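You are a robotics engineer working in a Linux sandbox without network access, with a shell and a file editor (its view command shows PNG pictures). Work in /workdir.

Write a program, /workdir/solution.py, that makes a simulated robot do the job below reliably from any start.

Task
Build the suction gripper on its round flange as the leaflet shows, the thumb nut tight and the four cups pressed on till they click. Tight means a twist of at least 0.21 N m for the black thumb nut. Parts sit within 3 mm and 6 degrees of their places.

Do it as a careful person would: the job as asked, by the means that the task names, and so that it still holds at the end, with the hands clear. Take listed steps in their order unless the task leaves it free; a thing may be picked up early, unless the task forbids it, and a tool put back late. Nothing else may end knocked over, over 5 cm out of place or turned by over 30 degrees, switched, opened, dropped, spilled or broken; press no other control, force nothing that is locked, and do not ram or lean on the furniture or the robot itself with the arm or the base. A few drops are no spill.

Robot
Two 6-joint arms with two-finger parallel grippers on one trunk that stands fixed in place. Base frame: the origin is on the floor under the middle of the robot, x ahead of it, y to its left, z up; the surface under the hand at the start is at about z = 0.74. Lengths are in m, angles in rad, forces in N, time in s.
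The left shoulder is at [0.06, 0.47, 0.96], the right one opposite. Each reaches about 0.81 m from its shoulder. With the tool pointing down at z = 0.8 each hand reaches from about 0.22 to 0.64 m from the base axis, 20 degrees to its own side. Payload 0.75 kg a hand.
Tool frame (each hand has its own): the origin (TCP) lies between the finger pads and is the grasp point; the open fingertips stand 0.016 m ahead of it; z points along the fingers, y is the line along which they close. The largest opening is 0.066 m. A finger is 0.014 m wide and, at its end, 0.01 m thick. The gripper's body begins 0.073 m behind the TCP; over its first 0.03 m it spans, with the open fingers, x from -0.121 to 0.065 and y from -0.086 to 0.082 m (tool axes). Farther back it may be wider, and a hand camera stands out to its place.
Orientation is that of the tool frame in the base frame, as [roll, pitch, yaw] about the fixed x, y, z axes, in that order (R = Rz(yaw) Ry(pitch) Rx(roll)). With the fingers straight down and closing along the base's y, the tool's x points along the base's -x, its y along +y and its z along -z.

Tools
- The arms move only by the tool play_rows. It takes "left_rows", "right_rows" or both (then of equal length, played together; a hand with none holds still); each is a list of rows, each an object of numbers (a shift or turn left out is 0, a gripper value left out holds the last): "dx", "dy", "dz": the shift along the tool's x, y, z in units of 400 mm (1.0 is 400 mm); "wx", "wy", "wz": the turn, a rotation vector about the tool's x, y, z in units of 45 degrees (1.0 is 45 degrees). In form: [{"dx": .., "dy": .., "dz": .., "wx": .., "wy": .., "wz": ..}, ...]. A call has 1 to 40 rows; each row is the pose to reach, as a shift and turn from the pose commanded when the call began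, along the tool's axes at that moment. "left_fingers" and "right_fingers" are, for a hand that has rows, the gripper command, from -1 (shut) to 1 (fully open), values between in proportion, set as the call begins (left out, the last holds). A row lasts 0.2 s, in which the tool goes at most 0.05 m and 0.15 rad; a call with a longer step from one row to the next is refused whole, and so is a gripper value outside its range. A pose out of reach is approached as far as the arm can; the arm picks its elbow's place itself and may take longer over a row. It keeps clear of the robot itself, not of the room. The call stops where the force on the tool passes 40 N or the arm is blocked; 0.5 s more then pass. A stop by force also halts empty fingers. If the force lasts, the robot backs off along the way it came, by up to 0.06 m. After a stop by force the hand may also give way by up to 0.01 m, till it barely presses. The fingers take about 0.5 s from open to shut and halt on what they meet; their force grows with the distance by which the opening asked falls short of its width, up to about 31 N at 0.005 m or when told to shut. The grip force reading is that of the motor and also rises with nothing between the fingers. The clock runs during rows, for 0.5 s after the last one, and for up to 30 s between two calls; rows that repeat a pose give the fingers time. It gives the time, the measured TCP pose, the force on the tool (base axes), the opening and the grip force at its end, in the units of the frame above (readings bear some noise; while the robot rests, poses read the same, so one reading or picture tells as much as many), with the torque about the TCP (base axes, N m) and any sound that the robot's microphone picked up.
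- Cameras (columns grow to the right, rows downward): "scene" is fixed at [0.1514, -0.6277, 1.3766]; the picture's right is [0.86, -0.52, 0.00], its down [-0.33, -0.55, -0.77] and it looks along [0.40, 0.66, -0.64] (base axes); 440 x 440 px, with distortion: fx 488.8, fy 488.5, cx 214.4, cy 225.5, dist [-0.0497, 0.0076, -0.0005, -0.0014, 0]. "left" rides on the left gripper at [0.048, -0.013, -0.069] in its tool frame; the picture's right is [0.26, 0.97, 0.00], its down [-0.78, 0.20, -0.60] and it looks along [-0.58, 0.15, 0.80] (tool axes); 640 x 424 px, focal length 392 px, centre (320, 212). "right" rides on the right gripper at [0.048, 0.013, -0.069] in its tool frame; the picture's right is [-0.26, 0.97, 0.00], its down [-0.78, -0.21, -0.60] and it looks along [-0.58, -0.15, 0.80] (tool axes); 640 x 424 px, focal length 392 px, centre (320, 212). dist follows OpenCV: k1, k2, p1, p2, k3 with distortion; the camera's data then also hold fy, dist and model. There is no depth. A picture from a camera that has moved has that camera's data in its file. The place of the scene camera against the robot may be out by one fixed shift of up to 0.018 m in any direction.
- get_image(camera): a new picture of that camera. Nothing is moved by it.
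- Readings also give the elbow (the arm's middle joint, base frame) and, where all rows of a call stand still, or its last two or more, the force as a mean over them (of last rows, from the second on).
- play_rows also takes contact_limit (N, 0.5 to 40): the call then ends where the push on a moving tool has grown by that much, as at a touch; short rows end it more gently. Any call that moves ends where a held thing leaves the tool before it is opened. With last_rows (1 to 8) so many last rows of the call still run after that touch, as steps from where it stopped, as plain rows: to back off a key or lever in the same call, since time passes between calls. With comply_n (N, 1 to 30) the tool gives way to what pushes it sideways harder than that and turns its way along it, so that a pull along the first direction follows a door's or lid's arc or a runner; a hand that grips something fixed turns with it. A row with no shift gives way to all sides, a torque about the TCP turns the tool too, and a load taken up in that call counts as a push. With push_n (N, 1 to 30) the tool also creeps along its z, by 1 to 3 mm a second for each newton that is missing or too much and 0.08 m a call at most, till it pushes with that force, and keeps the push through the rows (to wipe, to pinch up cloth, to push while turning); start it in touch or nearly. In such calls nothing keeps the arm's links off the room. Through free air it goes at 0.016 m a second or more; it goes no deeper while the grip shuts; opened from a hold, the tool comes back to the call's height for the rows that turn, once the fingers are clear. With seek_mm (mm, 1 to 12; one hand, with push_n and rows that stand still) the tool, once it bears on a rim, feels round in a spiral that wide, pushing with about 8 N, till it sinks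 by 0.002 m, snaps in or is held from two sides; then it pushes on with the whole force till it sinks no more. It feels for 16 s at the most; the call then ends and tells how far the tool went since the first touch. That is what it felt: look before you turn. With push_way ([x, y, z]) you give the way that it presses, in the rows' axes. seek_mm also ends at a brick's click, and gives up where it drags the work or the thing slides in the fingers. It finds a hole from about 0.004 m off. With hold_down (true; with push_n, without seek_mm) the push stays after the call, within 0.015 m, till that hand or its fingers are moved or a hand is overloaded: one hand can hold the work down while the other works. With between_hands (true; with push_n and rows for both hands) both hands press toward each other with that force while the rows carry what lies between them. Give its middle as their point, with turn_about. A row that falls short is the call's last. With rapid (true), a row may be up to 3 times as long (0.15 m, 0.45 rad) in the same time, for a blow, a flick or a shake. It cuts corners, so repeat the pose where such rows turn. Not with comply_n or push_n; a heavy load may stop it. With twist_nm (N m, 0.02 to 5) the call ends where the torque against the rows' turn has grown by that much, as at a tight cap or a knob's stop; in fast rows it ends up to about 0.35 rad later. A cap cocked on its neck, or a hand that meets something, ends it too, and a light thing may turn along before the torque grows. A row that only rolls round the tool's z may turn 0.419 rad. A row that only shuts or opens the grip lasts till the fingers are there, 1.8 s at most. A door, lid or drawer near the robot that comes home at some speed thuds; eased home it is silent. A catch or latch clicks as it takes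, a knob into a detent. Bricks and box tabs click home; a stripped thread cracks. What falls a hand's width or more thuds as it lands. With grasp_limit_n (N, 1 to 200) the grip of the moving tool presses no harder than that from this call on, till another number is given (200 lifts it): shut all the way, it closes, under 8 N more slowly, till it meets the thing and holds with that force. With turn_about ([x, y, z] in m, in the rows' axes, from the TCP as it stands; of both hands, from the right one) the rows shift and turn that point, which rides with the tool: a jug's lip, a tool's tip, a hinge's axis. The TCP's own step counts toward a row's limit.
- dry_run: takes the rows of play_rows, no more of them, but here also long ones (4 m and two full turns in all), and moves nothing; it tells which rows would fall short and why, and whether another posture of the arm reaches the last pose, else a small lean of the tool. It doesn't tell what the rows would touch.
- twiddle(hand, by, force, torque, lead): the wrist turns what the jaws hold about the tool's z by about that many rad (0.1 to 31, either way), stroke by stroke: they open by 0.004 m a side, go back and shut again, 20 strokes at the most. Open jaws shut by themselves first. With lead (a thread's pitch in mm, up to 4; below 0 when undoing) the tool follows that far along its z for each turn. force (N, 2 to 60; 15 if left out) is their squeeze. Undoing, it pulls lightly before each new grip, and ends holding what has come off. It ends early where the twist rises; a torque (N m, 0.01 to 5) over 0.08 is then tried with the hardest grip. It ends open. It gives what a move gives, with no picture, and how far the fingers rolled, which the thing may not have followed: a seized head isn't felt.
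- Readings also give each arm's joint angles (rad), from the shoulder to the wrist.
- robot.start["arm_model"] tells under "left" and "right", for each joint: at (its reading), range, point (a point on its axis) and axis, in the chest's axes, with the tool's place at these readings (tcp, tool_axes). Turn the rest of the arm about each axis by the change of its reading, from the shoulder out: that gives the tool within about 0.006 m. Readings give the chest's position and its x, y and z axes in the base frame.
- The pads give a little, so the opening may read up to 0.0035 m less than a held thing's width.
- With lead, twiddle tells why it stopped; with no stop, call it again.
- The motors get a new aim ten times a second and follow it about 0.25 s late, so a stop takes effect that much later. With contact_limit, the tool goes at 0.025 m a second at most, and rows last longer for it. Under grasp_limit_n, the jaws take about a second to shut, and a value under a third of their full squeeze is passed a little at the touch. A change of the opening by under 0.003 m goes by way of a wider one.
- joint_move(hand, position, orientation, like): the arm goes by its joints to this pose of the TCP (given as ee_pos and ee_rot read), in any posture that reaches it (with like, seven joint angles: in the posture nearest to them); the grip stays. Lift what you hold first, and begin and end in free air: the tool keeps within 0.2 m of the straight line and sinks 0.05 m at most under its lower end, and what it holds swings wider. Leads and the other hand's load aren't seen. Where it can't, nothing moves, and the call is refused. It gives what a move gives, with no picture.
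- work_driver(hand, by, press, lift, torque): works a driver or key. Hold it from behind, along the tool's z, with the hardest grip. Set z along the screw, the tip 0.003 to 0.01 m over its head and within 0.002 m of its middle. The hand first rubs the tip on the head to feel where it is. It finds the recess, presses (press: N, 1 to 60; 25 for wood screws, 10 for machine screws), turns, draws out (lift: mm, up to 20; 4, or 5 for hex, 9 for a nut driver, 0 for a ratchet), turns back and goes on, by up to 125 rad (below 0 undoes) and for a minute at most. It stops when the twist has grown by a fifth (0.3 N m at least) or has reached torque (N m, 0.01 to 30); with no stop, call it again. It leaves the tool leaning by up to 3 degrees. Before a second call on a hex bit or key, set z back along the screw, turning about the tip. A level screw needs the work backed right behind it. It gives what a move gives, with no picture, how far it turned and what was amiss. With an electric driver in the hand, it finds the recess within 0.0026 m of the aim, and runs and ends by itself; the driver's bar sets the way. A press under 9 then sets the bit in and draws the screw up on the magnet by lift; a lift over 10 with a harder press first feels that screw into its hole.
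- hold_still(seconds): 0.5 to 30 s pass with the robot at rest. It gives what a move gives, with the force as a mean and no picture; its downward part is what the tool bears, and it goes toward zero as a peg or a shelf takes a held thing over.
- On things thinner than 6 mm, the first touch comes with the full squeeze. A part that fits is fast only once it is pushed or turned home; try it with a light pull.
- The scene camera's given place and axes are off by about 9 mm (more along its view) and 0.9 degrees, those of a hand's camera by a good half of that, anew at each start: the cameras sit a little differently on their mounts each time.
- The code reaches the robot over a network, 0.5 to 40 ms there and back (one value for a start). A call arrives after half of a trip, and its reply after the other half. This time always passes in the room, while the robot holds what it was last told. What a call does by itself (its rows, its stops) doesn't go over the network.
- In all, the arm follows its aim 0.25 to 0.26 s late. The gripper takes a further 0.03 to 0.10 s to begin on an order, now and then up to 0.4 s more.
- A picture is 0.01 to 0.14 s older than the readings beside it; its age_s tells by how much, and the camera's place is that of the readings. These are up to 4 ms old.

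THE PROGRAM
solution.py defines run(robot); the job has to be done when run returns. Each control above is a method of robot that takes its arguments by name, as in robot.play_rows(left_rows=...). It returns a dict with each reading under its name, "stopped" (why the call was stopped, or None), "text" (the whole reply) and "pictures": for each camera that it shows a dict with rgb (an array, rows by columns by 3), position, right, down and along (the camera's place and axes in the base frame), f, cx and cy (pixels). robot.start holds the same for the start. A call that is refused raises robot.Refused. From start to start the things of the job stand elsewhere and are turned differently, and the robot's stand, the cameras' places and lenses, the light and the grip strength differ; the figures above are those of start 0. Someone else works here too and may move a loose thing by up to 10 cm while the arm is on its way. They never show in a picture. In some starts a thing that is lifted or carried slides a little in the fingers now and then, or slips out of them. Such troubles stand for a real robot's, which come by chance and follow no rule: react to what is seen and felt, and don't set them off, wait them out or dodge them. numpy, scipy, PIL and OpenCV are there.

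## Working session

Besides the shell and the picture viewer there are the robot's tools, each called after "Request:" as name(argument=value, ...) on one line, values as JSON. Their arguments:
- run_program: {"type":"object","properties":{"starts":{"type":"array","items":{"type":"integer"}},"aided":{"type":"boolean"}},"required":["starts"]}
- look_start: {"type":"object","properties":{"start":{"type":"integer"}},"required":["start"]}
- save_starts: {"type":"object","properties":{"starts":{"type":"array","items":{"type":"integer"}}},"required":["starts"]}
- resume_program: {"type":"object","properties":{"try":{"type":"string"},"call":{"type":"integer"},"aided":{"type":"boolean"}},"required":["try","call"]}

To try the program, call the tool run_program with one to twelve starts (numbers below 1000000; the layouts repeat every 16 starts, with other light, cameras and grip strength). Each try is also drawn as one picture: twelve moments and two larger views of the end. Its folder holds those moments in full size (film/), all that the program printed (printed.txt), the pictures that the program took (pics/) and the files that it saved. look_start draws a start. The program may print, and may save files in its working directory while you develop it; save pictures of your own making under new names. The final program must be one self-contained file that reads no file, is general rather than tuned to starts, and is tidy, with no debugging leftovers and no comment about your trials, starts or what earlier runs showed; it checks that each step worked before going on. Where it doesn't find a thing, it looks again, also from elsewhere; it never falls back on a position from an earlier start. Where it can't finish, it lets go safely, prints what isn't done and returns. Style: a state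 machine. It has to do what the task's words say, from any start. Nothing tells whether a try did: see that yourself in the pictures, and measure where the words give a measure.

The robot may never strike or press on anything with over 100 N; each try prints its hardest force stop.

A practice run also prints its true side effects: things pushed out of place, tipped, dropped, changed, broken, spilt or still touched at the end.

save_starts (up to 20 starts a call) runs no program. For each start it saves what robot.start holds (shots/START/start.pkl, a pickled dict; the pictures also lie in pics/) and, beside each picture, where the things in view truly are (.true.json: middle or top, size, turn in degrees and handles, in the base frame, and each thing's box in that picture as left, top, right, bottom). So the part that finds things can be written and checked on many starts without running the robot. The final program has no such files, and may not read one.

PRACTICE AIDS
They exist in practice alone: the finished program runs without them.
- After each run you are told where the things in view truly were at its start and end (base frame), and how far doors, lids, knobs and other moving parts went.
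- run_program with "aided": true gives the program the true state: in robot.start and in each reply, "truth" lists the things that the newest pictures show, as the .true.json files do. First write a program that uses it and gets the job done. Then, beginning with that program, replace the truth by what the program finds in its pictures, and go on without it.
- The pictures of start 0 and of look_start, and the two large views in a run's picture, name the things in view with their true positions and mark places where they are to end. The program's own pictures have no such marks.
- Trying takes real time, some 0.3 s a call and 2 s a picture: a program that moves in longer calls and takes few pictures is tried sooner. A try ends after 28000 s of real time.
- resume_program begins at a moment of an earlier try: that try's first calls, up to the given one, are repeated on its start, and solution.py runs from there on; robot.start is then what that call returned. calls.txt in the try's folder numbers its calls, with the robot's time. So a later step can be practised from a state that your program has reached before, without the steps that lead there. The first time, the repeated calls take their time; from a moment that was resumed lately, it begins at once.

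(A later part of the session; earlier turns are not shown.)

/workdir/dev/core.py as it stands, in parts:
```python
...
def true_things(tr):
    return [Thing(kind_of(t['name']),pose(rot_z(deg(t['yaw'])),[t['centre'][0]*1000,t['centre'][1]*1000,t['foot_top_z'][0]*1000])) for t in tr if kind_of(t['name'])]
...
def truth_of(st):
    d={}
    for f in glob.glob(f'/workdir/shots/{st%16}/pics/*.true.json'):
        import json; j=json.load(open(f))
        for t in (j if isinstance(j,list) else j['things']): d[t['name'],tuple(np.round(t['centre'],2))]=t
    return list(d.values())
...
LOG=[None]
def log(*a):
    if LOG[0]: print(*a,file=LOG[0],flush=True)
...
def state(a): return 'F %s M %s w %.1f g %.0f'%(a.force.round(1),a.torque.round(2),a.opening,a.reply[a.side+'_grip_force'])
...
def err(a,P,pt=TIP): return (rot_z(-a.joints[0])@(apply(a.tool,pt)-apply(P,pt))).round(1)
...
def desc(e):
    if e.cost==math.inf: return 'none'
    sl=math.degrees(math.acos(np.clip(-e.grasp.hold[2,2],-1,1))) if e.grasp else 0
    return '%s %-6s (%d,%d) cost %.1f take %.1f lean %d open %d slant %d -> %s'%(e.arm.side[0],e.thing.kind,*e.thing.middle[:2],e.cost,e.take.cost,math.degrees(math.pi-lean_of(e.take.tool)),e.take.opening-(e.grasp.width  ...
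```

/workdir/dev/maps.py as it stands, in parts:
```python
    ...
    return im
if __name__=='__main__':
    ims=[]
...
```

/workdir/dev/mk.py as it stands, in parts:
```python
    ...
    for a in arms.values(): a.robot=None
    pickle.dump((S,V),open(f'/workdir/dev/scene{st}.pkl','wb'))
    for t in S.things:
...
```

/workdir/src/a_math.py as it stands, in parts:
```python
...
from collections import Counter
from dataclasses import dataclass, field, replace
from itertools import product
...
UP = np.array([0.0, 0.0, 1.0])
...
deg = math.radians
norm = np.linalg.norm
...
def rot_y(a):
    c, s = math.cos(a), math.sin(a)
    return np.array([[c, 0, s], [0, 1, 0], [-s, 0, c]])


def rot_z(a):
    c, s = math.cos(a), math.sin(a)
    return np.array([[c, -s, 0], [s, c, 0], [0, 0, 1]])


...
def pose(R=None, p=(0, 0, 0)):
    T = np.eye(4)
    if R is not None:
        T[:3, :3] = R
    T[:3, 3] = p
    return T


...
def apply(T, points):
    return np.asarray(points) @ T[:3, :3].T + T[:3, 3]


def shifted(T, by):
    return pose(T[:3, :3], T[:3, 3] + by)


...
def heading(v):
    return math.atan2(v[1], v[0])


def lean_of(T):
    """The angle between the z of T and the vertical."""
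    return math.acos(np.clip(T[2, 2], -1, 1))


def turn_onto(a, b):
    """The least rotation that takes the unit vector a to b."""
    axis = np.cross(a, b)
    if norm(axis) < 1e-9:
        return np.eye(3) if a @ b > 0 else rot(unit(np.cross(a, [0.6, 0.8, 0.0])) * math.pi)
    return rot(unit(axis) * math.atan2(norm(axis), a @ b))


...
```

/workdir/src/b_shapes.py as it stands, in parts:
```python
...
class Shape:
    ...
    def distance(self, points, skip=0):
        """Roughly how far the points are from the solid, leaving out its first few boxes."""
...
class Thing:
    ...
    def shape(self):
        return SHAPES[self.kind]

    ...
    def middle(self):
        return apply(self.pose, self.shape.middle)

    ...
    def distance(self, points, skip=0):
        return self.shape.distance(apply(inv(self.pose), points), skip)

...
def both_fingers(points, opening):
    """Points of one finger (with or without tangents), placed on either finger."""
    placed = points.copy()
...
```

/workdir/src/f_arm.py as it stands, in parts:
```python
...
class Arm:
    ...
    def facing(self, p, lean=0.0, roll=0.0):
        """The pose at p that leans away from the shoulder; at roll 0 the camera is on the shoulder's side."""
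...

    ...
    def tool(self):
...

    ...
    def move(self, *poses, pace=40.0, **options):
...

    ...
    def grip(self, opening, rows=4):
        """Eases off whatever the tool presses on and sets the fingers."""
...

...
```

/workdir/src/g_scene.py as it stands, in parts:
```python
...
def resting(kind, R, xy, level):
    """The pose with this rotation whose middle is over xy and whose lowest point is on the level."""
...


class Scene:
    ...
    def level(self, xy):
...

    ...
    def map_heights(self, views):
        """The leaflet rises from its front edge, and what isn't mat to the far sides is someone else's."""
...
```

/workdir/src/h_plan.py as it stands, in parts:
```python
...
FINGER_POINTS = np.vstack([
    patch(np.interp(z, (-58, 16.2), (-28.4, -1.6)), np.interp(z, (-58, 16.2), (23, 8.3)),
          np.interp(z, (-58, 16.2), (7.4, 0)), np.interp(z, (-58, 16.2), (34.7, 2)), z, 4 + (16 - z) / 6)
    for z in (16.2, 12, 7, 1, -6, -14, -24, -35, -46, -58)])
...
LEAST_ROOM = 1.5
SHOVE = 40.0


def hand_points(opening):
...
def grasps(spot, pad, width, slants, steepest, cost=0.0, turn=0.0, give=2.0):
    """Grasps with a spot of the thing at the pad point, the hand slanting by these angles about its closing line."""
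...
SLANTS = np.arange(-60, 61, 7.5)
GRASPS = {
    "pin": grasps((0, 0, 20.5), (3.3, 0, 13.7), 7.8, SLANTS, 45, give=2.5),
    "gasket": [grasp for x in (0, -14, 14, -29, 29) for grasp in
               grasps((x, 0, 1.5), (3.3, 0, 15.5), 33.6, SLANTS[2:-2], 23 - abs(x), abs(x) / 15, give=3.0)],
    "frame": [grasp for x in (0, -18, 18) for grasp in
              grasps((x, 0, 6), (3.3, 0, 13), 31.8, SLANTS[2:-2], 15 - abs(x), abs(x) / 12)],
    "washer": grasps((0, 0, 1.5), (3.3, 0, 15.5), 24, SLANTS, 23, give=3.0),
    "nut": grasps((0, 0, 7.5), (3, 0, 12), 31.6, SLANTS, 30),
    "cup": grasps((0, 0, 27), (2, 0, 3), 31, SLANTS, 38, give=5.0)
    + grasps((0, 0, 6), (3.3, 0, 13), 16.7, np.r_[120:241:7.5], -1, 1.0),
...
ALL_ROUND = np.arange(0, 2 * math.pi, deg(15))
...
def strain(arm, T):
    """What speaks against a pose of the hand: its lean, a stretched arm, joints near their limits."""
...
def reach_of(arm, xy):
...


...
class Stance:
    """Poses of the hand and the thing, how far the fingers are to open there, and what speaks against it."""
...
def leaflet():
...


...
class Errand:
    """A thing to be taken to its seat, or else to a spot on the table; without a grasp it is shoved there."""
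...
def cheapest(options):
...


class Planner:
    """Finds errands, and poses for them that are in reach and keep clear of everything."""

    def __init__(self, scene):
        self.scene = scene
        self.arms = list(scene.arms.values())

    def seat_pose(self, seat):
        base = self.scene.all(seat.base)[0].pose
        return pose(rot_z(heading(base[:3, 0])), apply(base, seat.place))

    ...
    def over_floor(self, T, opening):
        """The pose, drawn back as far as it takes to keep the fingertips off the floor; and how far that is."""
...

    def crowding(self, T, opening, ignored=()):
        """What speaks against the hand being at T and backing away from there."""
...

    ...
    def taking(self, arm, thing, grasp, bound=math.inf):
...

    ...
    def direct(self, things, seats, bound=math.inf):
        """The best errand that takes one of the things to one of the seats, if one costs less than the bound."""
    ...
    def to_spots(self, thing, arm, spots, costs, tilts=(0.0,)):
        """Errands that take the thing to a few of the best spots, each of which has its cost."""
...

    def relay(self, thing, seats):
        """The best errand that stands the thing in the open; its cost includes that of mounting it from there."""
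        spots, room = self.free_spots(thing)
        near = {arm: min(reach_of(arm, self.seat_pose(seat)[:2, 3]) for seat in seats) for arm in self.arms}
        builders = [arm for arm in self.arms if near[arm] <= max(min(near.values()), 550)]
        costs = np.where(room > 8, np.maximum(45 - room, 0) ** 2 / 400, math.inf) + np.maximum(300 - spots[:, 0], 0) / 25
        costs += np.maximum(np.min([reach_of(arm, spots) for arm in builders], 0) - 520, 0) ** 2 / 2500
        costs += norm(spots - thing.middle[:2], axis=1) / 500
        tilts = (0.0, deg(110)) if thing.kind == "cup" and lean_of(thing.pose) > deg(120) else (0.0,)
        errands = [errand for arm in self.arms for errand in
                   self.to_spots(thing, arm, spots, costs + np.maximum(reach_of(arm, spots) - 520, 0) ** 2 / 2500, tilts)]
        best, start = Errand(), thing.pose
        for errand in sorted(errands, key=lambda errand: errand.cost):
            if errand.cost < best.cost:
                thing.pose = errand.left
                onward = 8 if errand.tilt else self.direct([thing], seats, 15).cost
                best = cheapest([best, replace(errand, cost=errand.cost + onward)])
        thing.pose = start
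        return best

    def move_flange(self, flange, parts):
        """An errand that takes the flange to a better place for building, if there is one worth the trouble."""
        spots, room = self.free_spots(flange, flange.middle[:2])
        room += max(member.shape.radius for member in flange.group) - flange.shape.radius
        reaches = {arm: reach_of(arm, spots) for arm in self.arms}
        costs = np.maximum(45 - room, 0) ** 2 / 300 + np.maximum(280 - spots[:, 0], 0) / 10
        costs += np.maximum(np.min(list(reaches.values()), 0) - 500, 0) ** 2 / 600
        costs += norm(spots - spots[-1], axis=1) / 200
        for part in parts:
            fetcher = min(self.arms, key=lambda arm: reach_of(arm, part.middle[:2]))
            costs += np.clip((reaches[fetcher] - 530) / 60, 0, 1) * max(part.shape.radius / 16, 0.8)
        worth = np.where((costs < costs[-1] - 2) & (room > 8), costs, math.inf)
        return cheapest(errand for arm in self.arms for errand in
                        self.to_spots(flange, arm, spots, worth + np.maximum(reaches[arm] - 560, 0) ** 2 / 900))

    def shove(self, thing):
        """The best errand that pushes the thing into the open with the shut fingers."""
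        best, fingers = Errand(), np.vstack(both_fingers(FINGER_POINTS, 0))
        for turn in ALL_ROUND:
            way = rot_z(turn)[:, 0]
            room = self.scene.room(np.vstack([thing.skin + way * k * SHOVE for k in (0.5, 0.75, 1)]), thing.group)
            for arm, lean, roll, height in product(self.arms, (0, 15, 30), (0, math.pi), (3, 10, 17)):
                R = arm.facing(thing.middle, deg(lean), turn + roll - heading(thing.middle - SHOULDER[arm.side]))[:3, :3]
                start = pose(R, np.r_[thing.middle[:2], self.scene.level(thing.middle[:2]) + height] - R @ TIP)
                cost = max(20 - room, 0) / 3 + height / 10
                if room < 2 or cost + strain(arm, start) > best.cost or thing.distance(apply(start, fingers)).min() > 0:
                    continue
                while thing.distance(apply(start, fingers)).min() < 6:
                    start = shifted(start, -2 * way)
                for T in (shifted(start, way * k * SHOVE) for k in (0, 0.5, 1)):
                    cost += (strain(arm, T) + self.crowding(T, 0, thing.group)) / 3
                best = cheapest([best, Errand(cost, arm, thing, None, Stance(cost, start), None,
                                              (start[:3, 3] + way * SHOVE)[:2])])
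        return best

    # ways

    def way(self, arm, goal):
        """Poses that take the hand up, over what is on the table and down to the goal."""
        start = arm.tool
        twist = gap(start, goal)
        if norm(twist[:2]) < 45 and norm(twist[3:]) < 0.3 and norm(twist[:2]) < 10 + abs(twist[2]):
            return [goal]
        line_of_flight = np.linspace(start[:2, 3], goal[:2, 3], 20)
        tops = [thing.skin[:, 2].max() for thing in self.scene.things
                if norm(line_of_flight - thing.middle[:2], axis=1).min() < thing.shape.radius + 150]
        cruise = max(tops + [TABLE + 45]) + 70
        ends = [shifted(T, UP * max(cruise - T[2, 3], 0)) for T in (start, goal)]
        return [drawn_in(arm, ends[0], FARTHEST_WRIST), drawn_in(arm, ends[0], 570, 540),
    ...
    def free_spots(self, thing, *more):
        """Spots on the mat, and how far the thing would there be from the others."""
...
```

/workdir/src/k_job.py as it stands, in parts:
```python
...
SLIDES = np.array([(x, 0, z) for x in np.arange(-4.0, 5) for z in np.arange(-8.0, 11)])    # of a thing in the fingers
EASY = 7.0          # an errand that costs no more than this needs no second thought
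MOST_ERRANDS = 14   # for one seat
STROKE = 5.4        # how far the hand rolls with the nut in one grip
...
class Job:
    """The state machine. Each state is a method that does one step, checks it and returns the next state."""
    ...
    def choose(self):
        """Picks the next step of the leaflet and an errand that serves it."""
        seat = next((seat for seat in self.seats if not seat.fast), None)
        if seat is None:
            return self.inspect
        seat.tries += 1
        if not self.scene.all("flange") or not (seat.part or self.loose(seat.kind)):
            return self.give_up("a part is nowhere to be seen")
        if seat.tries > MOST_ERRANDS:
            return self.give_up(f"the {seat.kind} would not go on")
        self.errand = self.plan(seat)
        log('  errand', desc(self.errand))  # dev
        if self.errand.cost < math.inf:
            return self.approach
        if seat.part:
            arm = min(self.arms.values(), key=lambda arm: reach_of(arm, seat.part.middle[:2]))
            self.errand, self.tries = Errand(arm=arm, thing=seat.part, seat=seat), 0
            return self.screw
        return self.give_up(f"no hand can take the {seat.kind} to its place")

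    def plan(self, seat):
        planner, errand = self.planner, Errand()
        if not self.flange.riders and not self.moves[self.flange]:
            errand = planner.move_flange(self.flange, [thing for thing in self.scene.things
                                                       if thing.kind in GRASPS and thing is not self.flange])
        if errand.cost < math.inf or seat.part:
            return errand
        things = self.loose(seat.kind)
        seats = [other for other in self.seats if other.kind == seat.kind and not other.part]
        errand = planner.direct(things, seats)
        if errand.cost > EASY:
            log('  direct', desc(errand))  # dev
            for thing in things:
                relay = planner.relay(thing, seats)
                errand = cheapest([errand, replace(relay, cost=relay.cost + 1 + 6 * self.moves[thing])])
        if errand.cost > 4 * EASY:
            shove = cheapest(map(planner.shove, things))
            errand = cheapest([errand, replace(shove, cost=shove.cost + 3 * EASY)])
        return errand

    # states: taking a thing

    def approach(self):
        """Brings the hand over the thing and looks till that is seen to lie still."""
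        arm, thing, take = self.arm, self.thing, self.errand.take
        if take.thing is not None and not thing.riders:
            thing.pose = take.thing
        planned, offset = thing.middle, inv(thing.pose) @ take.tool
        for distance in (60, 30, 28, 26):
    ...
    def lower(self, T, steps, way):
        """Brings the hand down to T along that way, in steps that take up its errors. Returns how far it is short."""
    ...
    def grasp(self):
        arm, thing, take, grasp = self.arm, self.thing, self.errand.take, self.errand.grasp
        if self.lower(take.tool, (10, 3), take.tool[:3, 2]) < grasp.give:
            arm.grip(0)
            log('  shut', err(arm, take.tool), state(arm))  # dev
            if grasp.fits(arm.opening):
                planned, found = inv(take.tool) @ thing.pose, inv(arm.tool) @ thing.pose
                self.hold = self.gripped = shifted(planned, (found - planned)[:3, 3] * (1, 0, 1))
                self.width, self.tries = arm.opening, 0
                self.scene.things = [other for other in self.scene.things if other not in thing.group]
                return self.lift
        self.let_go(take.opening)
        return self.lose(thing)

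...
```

View /workdir/pics/a.png

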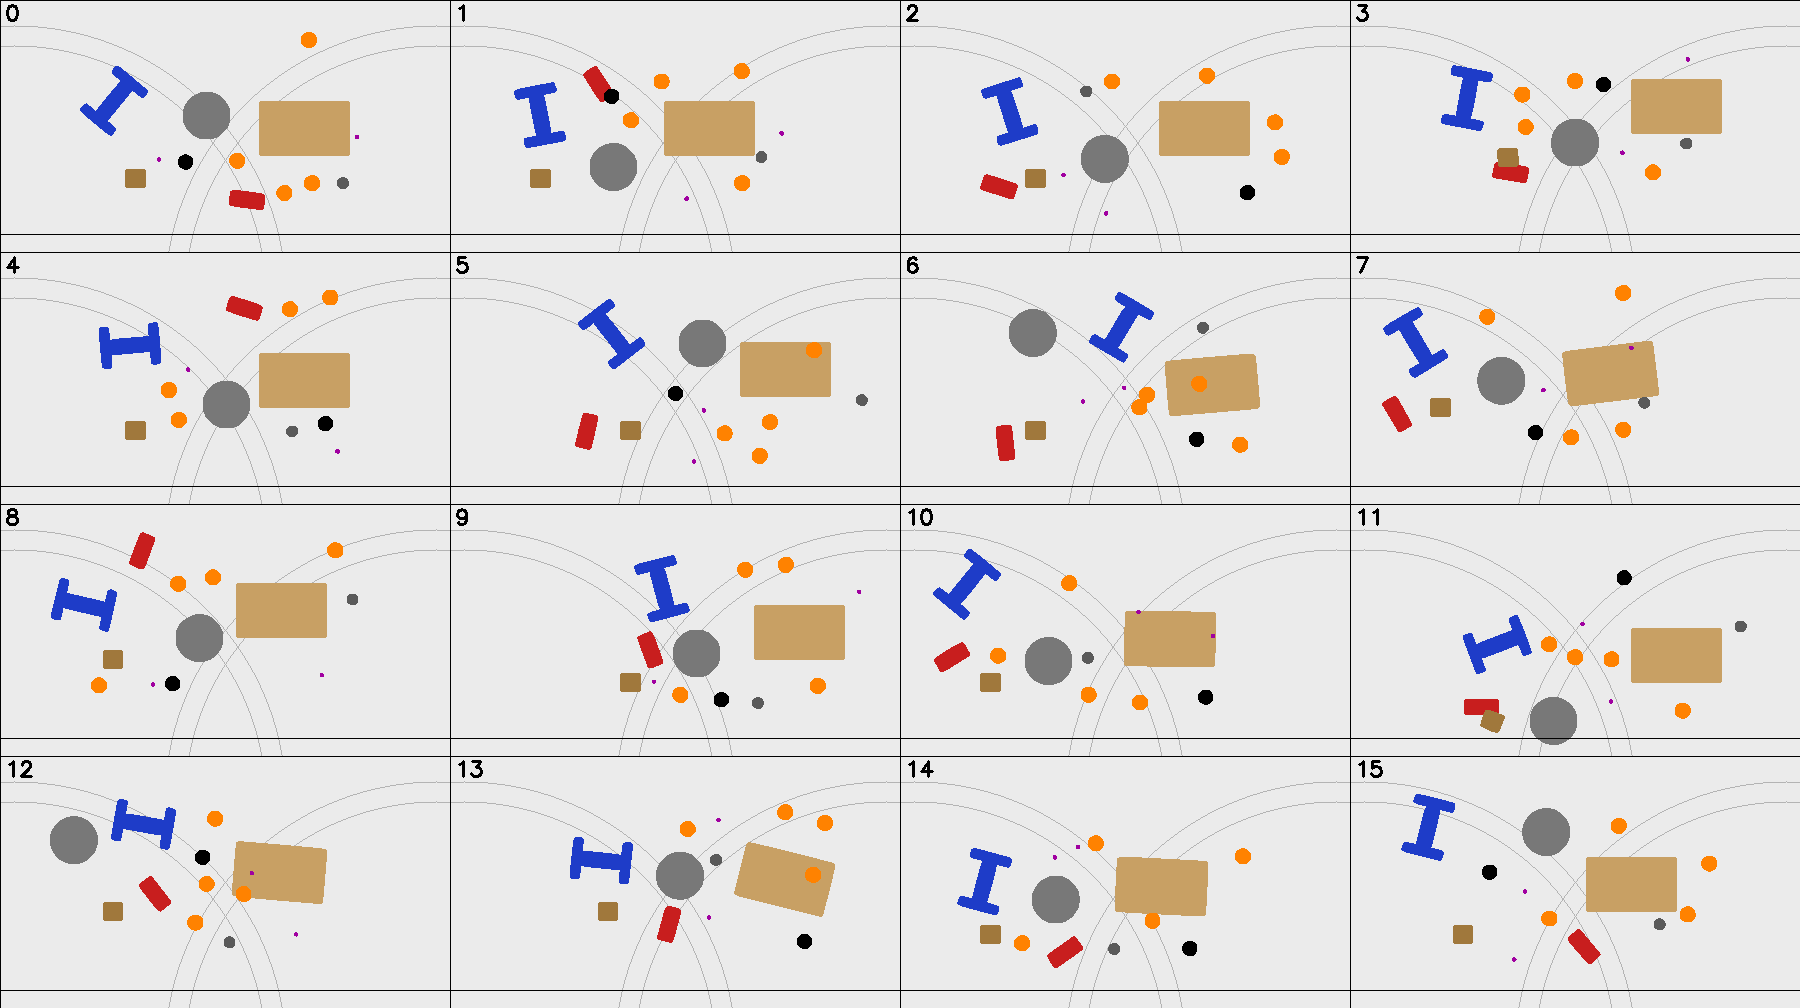

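```bash
cd /workdir; python - <<'EOF'
import re
p='src/h_plan.py'; s=open(p).read()
a=s.index("    def relay(self, thing, seats):"); b=s.index("    def move_flange(")
s=s[:a]+'''    def ease(self, thing, bound):
        """What it costs to pick the thing up at all, up to the bound."""
        for grasp, arm in product(GRASPS[thing.kind], self.arms):
            bound = min(bound, grasp.cost + self.taking(arm, thing, grasp, bound - grasp.cost).cost)
        return bound

    def relay(self, thing, goals, onward):
        """The best errand that stands the thing in the open, in reach of the arm that serves the goals.

        Its cost includes what onward() tells with the thing there.
        """
        spots, room = self.free_spots(thing)
        near = {arm: reach_of(arm, np.array(goals)).min() for arm in self.arms}
        builders = [arm for arm in self.arms if near[arm] <= max(min(near.values()), 550)]
        costs = np.where(room > 8, np.maximum(45 - room, 0) ** 2 / 400, math.inf) + np.maximum(300 - spots[:, 0], 0) / 25
        costs += np.maximum(np.min([reach_of(arm, spots) for arm in builders], 0) - 520, 0) ** 2 / 2500
        costs += norm(spots - thing.middle[:2], axis=1) / 500
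        costs += np.maximum(140 - norm(spots - self.scene.all("flange")[0].middle[:2], axis=1), 0) / 15
        tilts = (0.0, deg(110)) if thing.kind == "cup" and lean_of(thing.pose) > deg(120) else (0.0,)
        errands = [errand for arm in self.arms for errand in
                   self.to_spots(thing, arm, spots, costs + np.maximum(reach_of(arm, spots) - 520, 0) ** 2 / 2500, tilts)]
        best = Errand()
        for errand in sorted(errands, key=lambda errand: errand.cost):
            if errand.cost < best.cost:
                with supposing(thing, errand.left):
                    best = cheapest([best, replace(errand, cost=errand.cost + (8 if errand.tilt else onward()))])
        return best

    def bring(self, thing, seats):
        """The best errand that stands the thing where it can be mounted from."""
        return self.relay(thing, [self.seat_pose(seat)[:2, 3] for seat in seats],
                          lambda: self.direct([thing], seats, HARD).cost)

    def make_room(self, thing):
        """The best errand that takes another part out of the way of the hand that is to fetch this one."""
        best, flange, now = Errand(), self.scene.all("flange")[0], self.ease(thing, HARD)
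        for other in self.scene.things:
            loose = other.kind in GRASPS and other is not thing and other not in flange.riders
            if loose and norm(other.middle - thing.middle) < 170 + other.shape.radius:
                with supposing(other, shifted(other.pose, -1000 * UP)):
                    helps = self.ease(thing, HARD) < now - 4
                if helps:
                    best = cheapest([best, self.relay(other, [flange.middle[:2]], lambda: self.ease(thing, HARD))])
        return best

'''+s[b:]
a=s.index("    def shove(self, thing):"); b=s.index("    # ways")
s=s[:a]+'''    def shove(self, thing):
        """The best errand that pushes the thing with the shut fingers to where it is easier to pick up."""
        best, R = Errand(), thing.pose[:3, :3]
        if thing.kind not in ("pin", "cup"):
            R = turn_onto(R[:, 2], UP * np.sign(R[2, 2])) @ R
        for way in (rot_z(turn)[:, 0] for turn in ALL_ROUND):
            room = self.scene.room(np.vstack([thing.skin + way * k * SHOVE for k in (0.5, 0.75, 1)]), thing.group)
            errand = self.behind(thing, way, best.cost) if room > 2 else Errand()
            if errand.cost < best.cost:
                end = (thing.middle + way * (SHOVE - 6))[:2]
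                with supposing(thing, resting(thing.kind, R, end, self.scene.level(end))):
                    onward = self.ease(thing, HARD + max(min(reach_of(arm, end) for arm in self.arms) - 560, 0) / 5)
                best = cheapest([best, replace(errand, cost=errand.cost + onward + max(20 - room, 0) / 3)])
        return best

    def behind(self, thing, way, bound):
        """The best shove of the thing along that way, if one costs less than the bound."""
        best, fingers = Errand(bound), np.vstack(both_fingers(FINGER_POINTS, 0))
        for arm, lean, roll, height in product(self.arms, (0, 15, 30, 38, 45), ALL_ROUND[::3], (0, 10, 17)):
            R = arm.facing(thing.middle, deg(lean), roll)[:3, :3]
            start = pose(R, np.r_[thing.middle[:2], self.scene.level(thing.middle[:2]) + height] - R @ TIP)
            start, cost = self.over_floor(start, 0)[0], height / 10
            if cost + strain(arm, start) > best.cost or thing.distance(apply(start, fingers) + UP).min() > 0:
                continue
            while thing.distance(apply(start, fingers)).min() < 6:
                start = shifted(start, -2 * way)
            for T in (shifted(start, way * k * SHOVE) for k in (0, 0.5, 1)):
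                cost += (strain(arm, T) + self.crowding(T, 0, thing.group) + self.over_floor(T, 0)[1] ** 2) / 3
            best = cheapest([best, Errand(cost, arm, thing, None, Stance(cost, start), None,
                                          (start[:3, 3] + way * SHOVE)[:2])])
        return best if best.arm else Errand()

'''+s[b:]
s=s.replace("SHOVE = 40.0\n","SHOVE = 40.0\nEASY, HARD = 7.0, 20.0      # costs: of an errand that needs no second thought, and of one that is a last resort\n")
s=s.replace('''class Planner:
''','''@contextmanager
def supposing(thing, T):
    """Puts the thing at that pose for a while, in thought."""
    start = thing.pose
    thing.put(T)
    yield
    thing.put(start)


class Planner:
''')
open(p,'w').write(s)
p='src/a_math.py'; s=open(p).read()
s=s.replace("from dataclasses","from contextlib import contextmanager\nfrom dataclasses"); open(p,'w').write(s)
p='src/k_job.py'; s=open(p).read()
s=s.replace("EASY = 7.0          # an errand that costs no more than this needs no second thought\n","")
a=s.index("        errand = planner.direct(things, seats)\n"); b=s.index("    # states: taking a thing")
s=s[:a]+'''        errand = planner.direct(things, seats)
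        for worth_it, extra, helps in ((EASY, 1, [lambda thing: planner.bring(thing, seats)]),
                                       (HARD, EASY, [planner.make_room, planner.shove])):
            for find_help, thing in product(helps if errand.cost > worth_it else (), things):
                other = find_help(thing)
                log('    so far', desc(errand), '| other', desc(other))  # dev
                errand = cheapest([errand, replace(other, cost=other.cost + extra + 6 * self.moves[other.thing])])
        return errand

'''+s[b:]
s=s.replace('''        self.errand = self.plan(seat)
''','''        dump(self)  # dev
        self.errand = self.plan(seat)
''')
s=s.replace('''        arm.grip(0)
        if self.lower(start, (10, 3), start[:3, 2]) < 2:
            arm.move(pose(start[:3, :3], np.r_[self.errand.spot, start[2, 3]]), pace=6, contact_limit=15)
''','''        self.moves[self.thing] += 1
        arm.grip(0)
        if self.lower(start, (10, 3), start[:3, 2]) < 3:
            for xy in np.linspace(start[:2, 3], self.errand.spot, 5)[1:]:
                if not arm.move(pose(start[:3, :3], np.r_[xy, start[2, 3]]), pace=5, contact_limit=15):
                    break
                log('    shove', err(arm, pose(start[:3, :3], np.r_[xy, start[2, 3]])), state(arm))  # dev
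''')
open(p,'w').write(s)
EOF
cat >> dev/core.py <<'EOF'

import gzip,copy
def _astate(s):
    d=dict(s.__dict__); d['robot']=None; d['reply']={k:v for k,v in s.reply.items() if k!='pictures'}; return d
Arm.__getstate__=_astate
DUMPS=[0]
def dump(job):
    if not LOG[0] or LOG[0].name!='log.txt': return
    os.makedirs('jobs',exist_ok=True); r=job.robot; job.robot=None
    pickle.dump(job,gzip.open('jobs/%d.gz'%DUMPS[0],'wb',compresslevel=1)); job.robot=r; log('     [snap job %d]'%DUMPS[0]); DUMPS[0]+=1
def load_job(run,n): return pickle.load(gzip.open(f'/workdir/runs/{run}/jobs/{n}.gz'))
EOF
cat > dev/p1.py <<'EOF'
# offline: play the plan on a surveyed scene (N), on true places (tN) or on a dumped job (RUN:n)
from core import *
import sys,time
LOG[0]=sys.stdout if os.environ.get('V') else None
def load(arg):
    if ':' in arg: return load_job(*arg.split(':'))
    st=16 if arg[0]=='t' else int(arg)
    S,V=pickle.load(open(f'/workdir/dev/scene{st}.pkl','rb'))
    for t in S.things: t.riders=[]
    S.map_heights(V)
    if arg[0]=='t':
        S.things=true_things(truth_of(int(arg[1:]))); S.heights[:,60:255]=0; S.heights[80:540,255:270]=0; S.open[80:540,40:270]=True
        for a in S.arms.values(): a.errors[:]=0
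    J=Job.__new__(Job); J.scene=S; J.arms=S.arms; J.planner=Planner(S); J.seats=leaflet(); J.moves=Counter(); return J
def play(J,most=30):
    S,P,fl=J.scene,J.planner,J.flange
    for n in range(most):
        seat=next((s for s in J.seats if not s.part),None)
        if not seat: break
        t0=time.time(); e=J.plan(seat)
        if e.cost>5 or not e.seat: print('  ',seat.kind,desc(e),'%.0fs'%(time.time()-t0))
        if e.cost==math.inf:
            t=J.loose(seat.kind)[0]; seat.part=t; t.put(P.seat_pose(seat)); fl.riders.append(t); continue
        t=e.thing
        if e.seat: e.seat.part=t; t.put(P.seat_pose(e.seat)); fl.riders.append(t); continue
        J.moves[t]+=1
        if e.grasp:
            T=e.left
            if e.tilt: T=resting('cup',rot_z(heading(T[:3,2]))@rot_y(deg(70)),e.spot,TABLE)
        else:
            R=t.pose[:3,:3]; R=R if t.kind in('pin','cup') else turn_onto(R[:,2],UP*np.sign(R[2,2]))@R
            T=resting(t.kind,R,t.middle[:2]+(e.spot-e.take.tool[:2,3])*.85,TABLE)
        t.put(T)
if __name__=='__main__':
  for arg in sys.argv[1:]: print('==',arg); play(load(arg))
EOF
cd dev; export OMP_NUM_THREADS=1 OPENBLAS_NUM_THREADS=1; (python p1.py t4 t8 t9 t2 1 16 19 21 > o0.txt 2>&1 & python p1.py 22 23 26 27 28 29 30 31 > o1.txt 2>&1; wait); cat o0.txt o1.txt
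```

```text
== t4
   pin r flange (382,-2) cost 2.6 take 0.9 lean 7 open 16 slant 7 -> (array([285., -10.]), 0.0) 3s
   gasket r gasket (596,-42) cost 20.2 take 5.7 lean 38 open 0 slant 0 -> shove (array([585., -47.]), 0.0) 15s
   gasket r gasket (566,-24) cost 18.0 take 5.5 lean 29 open 16 slant 29 -> (array([ 485., -360.]), 0.0) 8s
== t8
   pin l flange (423,58) cost 2.1 take 0.5 lean 7 open 16 slant 7 -> (array([295.,  10.]), 0.0) 3s
   cup l cup    (558,28) cost 6.6 take 4.7 lean 29 open 16 slant 29 -> seat 0s
== t9
   pin r flange (389,-47) cost 9.2 take 0.4 lean 0 open 16 slant 0 -> (array([395., -80.]), 0.0) 5s
   gasket r gasket (397,56) cost 5.1 take 3.8 lean 22 open 16 slant 22 -> seat 0s
   frame l frame  (533,30) cost 15.1 take 2.4 lean 29 open 0 slant 0 -> shove (array([525.,  25.]), 0.0) 33s
   frame l frame  (524,-2) cost 19.8 take 3.4 lean 29 open 0 slant 0 -> shove (array([524.,  -8.]), 0.0) 35s
   frame r frame  (533,-35) cost 25.3 take 3.3 lean 29 open 0 slant 0 -> shove (array([529., -47.]), 0.0) 27s
== t2
   cup l cup    (540,30) cost 10.2 take 8.4 lean 29 open 16 slant 29 -> seat 4s
== 1
   pin r pin    (424,-237) cost 2.2 take 0.1 lean 0 open 16 slant 0 -> (array([305.,   0.]), 0.0) 5s
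   washer r washer (371,-192) cost 2.2 take 0.1 lean 0 open 16 slant 0 -> (array([305.,   0.]), 0.0) 3s
   cup l cup    (541,28) cost 5.4 take 3.5 lean 30 open 16 slant 29 -> seat 0s
   cup r cup    (562,-149) cost 3.8 take 1.1 lean 15 open 16 slant 14 -> (array([305.,   0.]), 0.0) 2s
== 16
   pin l flange (467,49) cost 13.2 take 2.2 lean 14 open 16 slant 14 -> (array([455., 130.]), 0.0) 1s
   pin r pin    (424,-285) cost 3.6 take 0.2 lean 7 open 16 slant 7 -> (array([325.,  20.]), 0.0) 5s
   gasket l gasket (281,-43) cost 6.3 take 4.9 lean 22 open 16 slant 22 -> seat 0s
   washer r washer (320,-255) cost 2.6 take 0.2 lean 0 open 16 slant 0 -> (array([305.,  10.]), 0.0) 5s
   cup r cup    (320,-187) cost 2.3 take 0.0 lean 0 open 16 slant 0 -> (array([305.,   0.]), 0.0) 7s
   cup r cup    (638,-175) cost 7.9 take 3.0 lean 30 open 16 slant 29 -> (array([305.,   0.]), 0.0) 5s
== 19
   pin l flange (399,3) cost 10.1 take 1.7 lean 15 open 16 slant 14 -> (array([365.,  40.]), 0.0) 1s
   gasket l gasket (332,147) cost 7.0 take 2.8 lean 21 open 16 slant 0 -> (array([355., 250.]), 0.0) 2s
   cup r cup    (536,4) cost 7.9 take 4.9 lean 37 open 16 slant 37 -> seat 5s
== 21
   pin r flange (517,-56) cost 9.2 take 2.2 lean 22 open 16 slant 22 -> (array([305.,  10.]), 0.0) 1s
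== 22
   pin l flange (540,206) cost 6.7 take 0.4 lean 7 open 16 slant 7 -> (array([495., 220.]), 0.0) 2s
   frame l frame  (554,9) cost 9.3 take 5.1 lean 29 open 15 slant 29 -> (array([405.,  90.]), 0.0) 1s
   washer r washer (554,-172) cost 4.0 take 1.5 lean 7 open 16 slant 7 -> (array([305.,   0.]), 0.0) 7s
   nut r nut    (306,-158) cost 2.0 take 0.1 lean 0 open 16 slant 0 -> (array([305.,   0.]), 0.0) 9s
   cup r cup    (428,-164) cost 2.0 take 0.0 lean 0 open 16 slant 0 -> (array([305.,   0.]), 0.0) 13s
   cup r cup    (294,-255) cost 2.3 take 0.1 lean 0 open 16 slant 0 -> (array([305.,   0.]), 0.0) 10s
   cup r cup    (404,-48) cost 18.2 take 3.4 lean 22 open 16 slant 127 -> (array([305.,   0.]), 1.9) 5s
   cup l cup    (305,0) cost 5.7 take 2.8 lean 32 open 16 slant 37 -> seat 0s
== 23
   pin r pin    (507,-122) cost 4.2 take 0.6 lean 7 open 16 slant 7 -> (array([305., -40.]), 0.0) 7s
   washer r washer (384,-151) cost 4.5 take 0.1 lean 0 open 16 slant 0 -> (array([295., -40.]), 0.0) 10s
   cup r cup    (628,-104) cost 10.4 take 4.5 lean 37 open 16 slant 37 -> (array([325., -20.]), 0.0) 2s
== 26
   pin r pin    (426,-189) cost 2.6 take 0.2 lean 7 open 16 slant 7 -> (array([315.,  20.]), 0.0) 7s
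   nut r nut    (289,-175) cost 3.1 take 0.2 lean 7 open 16 slant 7 -> (array([315.,  20.]), 0.0) 7s
== 27
   pin l flange (232,49) cost 6.1 take 0.1 lean 0 open 15 slant 0 -> (array([275.,  10.]), 0.0) 4s
   gasket l gasket (261,209) cost 13.6 take 4.0 lean 0 open 0 slant 0 -> shove (array([271., 210.]), 0.0) 23s
== 28
   pin l pin    (459,-58) cost 5.7 take 3.8 lean 30 open 16 slant 29 -> seat 6s
   pin r pin    (324,-157) cost 3.5 take 0.2 lean 7 open 16 slant 7 -> (array([295.,  40.]), 0.0) 11s
   cup l cup    (581,23) cost 8.8 take 5.8 lean 37 open 16 slant 37 -> seat 2s
== 29
   pin l flange (460,-12) cost 16.0 take 3.8 lean 22 open 16 slant 22 -> (array([385., 240.]), 0.0) 1s
   pin r pin    (584,-98) cost 8.5 take 3.0 lean 22 open 16 slant 22 -> (array([335., -40.]), 0.0) 2s
   washer r washer (495,-92) cost 4.7 take 1.2 lean 7 open 16 slant 7 -> (array([345.,   0.]), 0.0) 3s
   nut r nut    (313,-288) cost 3.7 take 0.2 lean 7 open 16 slant 7 -> (array([355.,   0.]), 0.0) 3s
   cup r cup    (461,-308) cost 3.5 take 0.1 lean 7 open 16 slant 7 -> (array([355.,   0.]), 0.0) 6s
   cup r cup    (576,-335) cost 3.8 take 0.2 lean 7 open 16 slant 7 -> (array([355.,   0.]), 0.0) 4s
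   cup r cup    (600,-247) cost 4.5 take 0.8 lean 15 open 16 slant 14 -> (array([355.,   0.]), 0.0) 2s
   cup r cup    (564,-29) cost 9.6 take 4.7 lean 30 open 16 slant 29 -> (array([355.,   0.]), 0.0) 1s
== 30
   nut l nut    (290,-145) cost 6.0 take 4.2 lean 30 open 16 slant 29 -> seat 1s
   cup l cup    (352,-62) cost 5.3 take 2.4 lean 32 open 16 slant 37 -> seat 1s
   cup r cup    (494,-264) cost 2.3 take 0.0 lean 0 open 16 slant 0 -> (array([305.,   0.]), 0.0) 2s
== 31
   pin l flange (556,66) cost 16.1 take 5.7 lean 30 open 16 slant 29 -> (array([405., 330.]), 0.0) 1s
   washer r washer (352,-186) cost 2.2 take 0.1 lean 0 open 16 slant 0 -> (array([305.,   0.]), 0.0) 4s
   cup r cup    (374,-248) cost 2.0 take 0.0 lean 0 open 16 slant 0 -> (array([305.,   0.]), 0.0) 5s
   cup r cup    (487,-295) cost 2.2 take 0.0 lean 0 open 16 slant 0 -> (array([305.,   0.]), 0.0) 3s
   cup r cup    (570,-94) cost 6.1 take 3.1 lean 22 open 16 slant 22 -> (array([305.,   0.]), 0.0) 1s
```

```bash
cd /workdir; python - <<'EOF'
p='src/h_plan.py'; s=open(p).read()
s=s.replace('''              grasps((x, 0, 6), (3.3, 0, 13), 31.8, SLANTS[2:-2], 15 - abs(x), abs(x) / 12)],
''','''              grasps((x, 0, 6), (3.3, 0, 13), 31.8, SLANTS[2:-2], 15 - abs(x), abs(x) / 12)]
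    + [grasp for y in (-36, -28, 28, 36) for grasp in
       grasps((55, y, 6), (3.3, 0, 13), 19.8, SLANTS[2:-2], -1, abs(y) / 10, deg(90))],
''')
open(p,'w').write(s)
EOF
cd dev; export OMP_NUM_THREADS=1 OPENBLAS_NUM_THREADS=1; (V=1 python p1.py t4 > o0.txt 2>&1 & python p1.py t9 22 > o1.txt 2>&1; wait); cat o0.txt o1.txt; free -m
```

```text
== t4
   pin r flange (382,-2) cost 2.6 take 0.9 lean 7 open 16 slant 7 -> (array([285., -10.]), 0.0) 2s
    so far none | other none
    so far none | other none
    so far none | other r gasket (596,-42) cost 13.2 take 5.7 lean 38 open 0 slant 0 -> shove (array([585., -47.]), 0.0)
   gasket r gasket (596,-42) cost 20.2 take 5.7 lean 38 open 0 slant 0 -> shove (array([585., -47.]), 0.0) 9s
    so far none | other r gasket (566,-24) cost 11.0 take 5.5 lean 29 open 16 slant 29 -> (array([ 485., -360.]), 0.0)
   gasket r gasket (566,-24) cost 18.0 take 5.5 lean 29 open 16 slant 29 -> (array([ 485., -360.]), 0.0) 5s
== t9
   pin r flange (389,-47) cost 9.2 take 0.4 lean 0 open 16 slant 0 -> (array([395., -80.]), 0.0) 2s
   gasket r gasket (397,56) cost 5.1 take 3.8 lean 22 open 16 slant 22 -> seat 0s
   frame l frame  (533,30) cost 14.3 take 2.2 lean 29 open 0 slant 0 -> shove (array([495.,  16.]), 0.0) 26s
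   frame l frame  (562,47) cost 20.9 take 2.3 lean 29 open 0 slant 0 -> shove (array([524.,  33.]), 0.0) 23s
   frame l frame  (591,64) cost 28.6 take 3.7 lean 38 open 0 slant 0 -> shove (array([581.,  65.]), 0.0) 16s
   frame l frame  (574,34) cost 34.8 take 3.8 lean 38 open 0 slant 0 -> shove (array([564.,  36.]), 0.0) 19s
   frame l frame  (557,5) cost 39.7 take 4.2 lean 38 open 0 slant 0 -> shove (array([547.,   1.]), 0.0) 32s
   frame r frame  (549,-27) cost 44.5 take 4.6 lean 29 open 0 slant 0 -> shove (array([545., -39.]), 0.0) 40s
   frame r frame  (549,-61) cost 47.6 take 2.7 lean 29 open 0 slant 0 -> shove (array([545., -73.]), 0.0) 17s
== 22
   pin l flange (540,206) cost 6.7 take 0.4 lean 7 open 16 slant 7 -> (array([495., 220.]), 0.0) 1s
   frame l frame  (554,9) cost 9.3 take 5.1 lean 29 open 15 slant 29 -> (array([405.,  90.]), 0.0) 1s
   washer r washer (554,-172) cost 4.0 take 1.5 lean 7 open 16 slant 7 -> (array([305.,   0.]), 0.0) 4s
   nut r nut    (306,-158) cost 2.0 take 0.1 lean 0 open 16 slant 0 -> (array([305.,   0.]), 0.0) 6s
   cup r cup    (428,-164) cost 2.0 take 0.0 lean 0 open 16 slant 0 -> (array([305.,   0.]), 0.0) 11s
   cup r cup    (294,-255) cost 2.3 take 0.1 lean 0 open 16 slant 0 -> (array([305.,   0.]), 0.0) 8s
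   cup r cup    (404,-48) cost 18.2 take 3.4 lean 22 open 16 slant 127 -> (array([305.,   0.]), 1.9) 4s
   cup l cup    (305,0) cost 5.7 take 2.8 lean 32 open 16 slant 37 -> seat 0s
               total        used        free      shared  buff/cache   available
Mem:            3987         352        3601          13         252        3634
Swap:              0           0           0
```

```bash
cd /workdir; python - <<'EOF'
p='src/h_plan.py'; s=open(p).read()
s=s.replace('''    def ease(self, thing, bound):
        """What it costs to pick the thing up at all, up to the bound."""
        for grasp''','''    def ease(self, thing):
        """What it costs to pick the thing up at all; where it can't be, a figure that grows with its distance."""
        bound = HARD + max(min(reach_of(arm, thing.middle[:2]) for arm in self.arms) - 560, 0) / 5
        for grasp''')
s=s.replace("self.ease(thing, HARD)","self.ease(thing)")
s=s.replace('''        best, R = Errand(), thing.pose[:3, :3]
        if thing.kind not in''','''        best, R, now = Errand(), thing.pose[:3, :3], self.ease(thing)
        if now < EASY:
            return best
        if thing.kind not in''')
s=s.replace('''                    onward = self.ease(thing, HARD + max(min(reach_of(arm, end) for arm in self.arms) - 560, 0) / 5)
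                best = cheapest([best, replace(errand, cost=errand.cost + onward + max(20 - room, 0) / 3)])
''','''                    onward = self.ease(thing)
                best = cheapest([best, replace(errand, cost=errand.cost + onward + max(20 - room, 0) / 3)])
''')
s=s.replace('''    def move_flange(self, flange, parts):
        """An errand that takes the flange to a better place for building, if there is one worth the trouble."""
        spots''','''    def move_flange(self, parts, urgency=1.0):
        """An errand that takes the flange to a better place for mounting the parts, if one is worth the trouble."""
        flange = self.scene.all("flange")[0]
        spots''')
s=s.replace("* max(part.shape.radius / 16, 0.8)","* urgency * max((part.shape.radius / 25) ** 2, 0.8)")
open(p,'w').write(s)
p='src/k_job.py'; s=open(p).read()
s=s.replace('''            errand = planner.move_flange(self.flange, [thing for thing in self.scene.things
                                                       if thing.kind in GRASPS and thing is not self.flange])
''','''            errand = planner.move_flange([part for kind in GRASPS for part in self.loose(kind)])
''')
s=s.replace('''                                       (HARD, EASY, [planner.make_room, planner.shove])):''','''                                       (HARD, EASY, [planner.make_room, planner.shove,
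                                                     lambda thing: planner.move_flange([thing], HARD)])):''')
open(p,'w').write(s)
EOF
cd dev; export OMP_NUM_THREADS=1 OPENBLAS_NUM_THREADS=1; (python p1.py t4 t8 t9 t2 1 16 19 21 > o0.txt 2>&1 & python p1.py 22 23 26 27 28 29 30 31 > o1.txt 2>&1; wait); cat o0.txt o1.txt | grep -E "==|flange|frame|gasket|none"
```

```text
== t4
   pin r flange (382,-2) cost 2.6 take 0.9 lean 7 open 16 slant 7 -> (array([285.,  10.]), 0.0) 3s
   gasket r gasket (596,-42) cost 20.2 take 5.7 lean 38 open 0 slant 0 -> shove (array([585., -47.]), 0.0) 15s
   gasket r gasket (566,-24) cost 18.2 take 5.5 lean 29 open 16 slant 29 -> (array([ 485., -360.]), 0.0) 7s
== t8
   pin l flange (423,58) cost 2.1 take 0.5 lean 7 open 16 slant 7 -> (array([295.,  10.]), 0.0) 2s
== t9
   pin l flange (389,-47) cost 9.9 take 2.1 lean 22 open 16 slant 22 -> (array([425., 180.]), 0.0) 4s
   frame l frame  (533,30) cost 7.2 take 1.2 lean 14 open 15 slant 14 -> (array([495., 340.]), 0.0) 1s
== t2
== 1
== 16
   pin l flange (467,49) cost 12.3 take 2.2 lean 14 open 16 slant 14 -> (array([455., 130.]), 0.0) 1s
   gasket l gasket (281,-43) cost 6.3 take 4.9 lean 22 open 16 slant 22 -> seat 0s
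== 19
   pin l flange (399,3) cost 9.7 take 1.7 lean 15 open 16 slant 14 -> (array([365.,  40.]), 0.0) 2s
   gasket l gasket (332,147) cost 7.0 take 2.8 lean 21 open 16 slant 0 -> (array([355., 250.]), 0.0) 3s
== 21
   pin r flange (517,-56) cost 9.1 take 2.2 lean 22 open 16 slant 22 -> (array([305.,  10.]), 0.0) 1s
== 22
   pin l flange (540,206) cost 5.6 take 0.4 lean 7 open 16 slant 7 -> (array([495., 220.]), 0.0) 1s
   frame l frame  (554,9) cost 9.3 take 5.1 lean 29 open 15 slant 29 -> (array([405.,  90.]), 0.0) 1s
== 23
== 26
== 27
   pin l flange (232,49) cost 6.1 take 0.1 lean 0 open 15 slant 0 -> (array([275.,  10.]), 0.0) 3s
   gasket l gasket (261,209) cost 13.6 take 4.0 lean 0 open 0 slant 0 -> shove (array([271., 210.]), 0.0) 19s
== 28
== 29
   pin l flange (460,-12) cost 14.9 take 3.8 lean 22 open 16 slant 22 -> (array([385., 240.]), 0.0) 2s
== 30
== 31
   pin l flange (556,66) cost 15.5 take 5.7 lean 30 open 16 slant 29 -> (array([405., 330.]), 0.0) 1s
```

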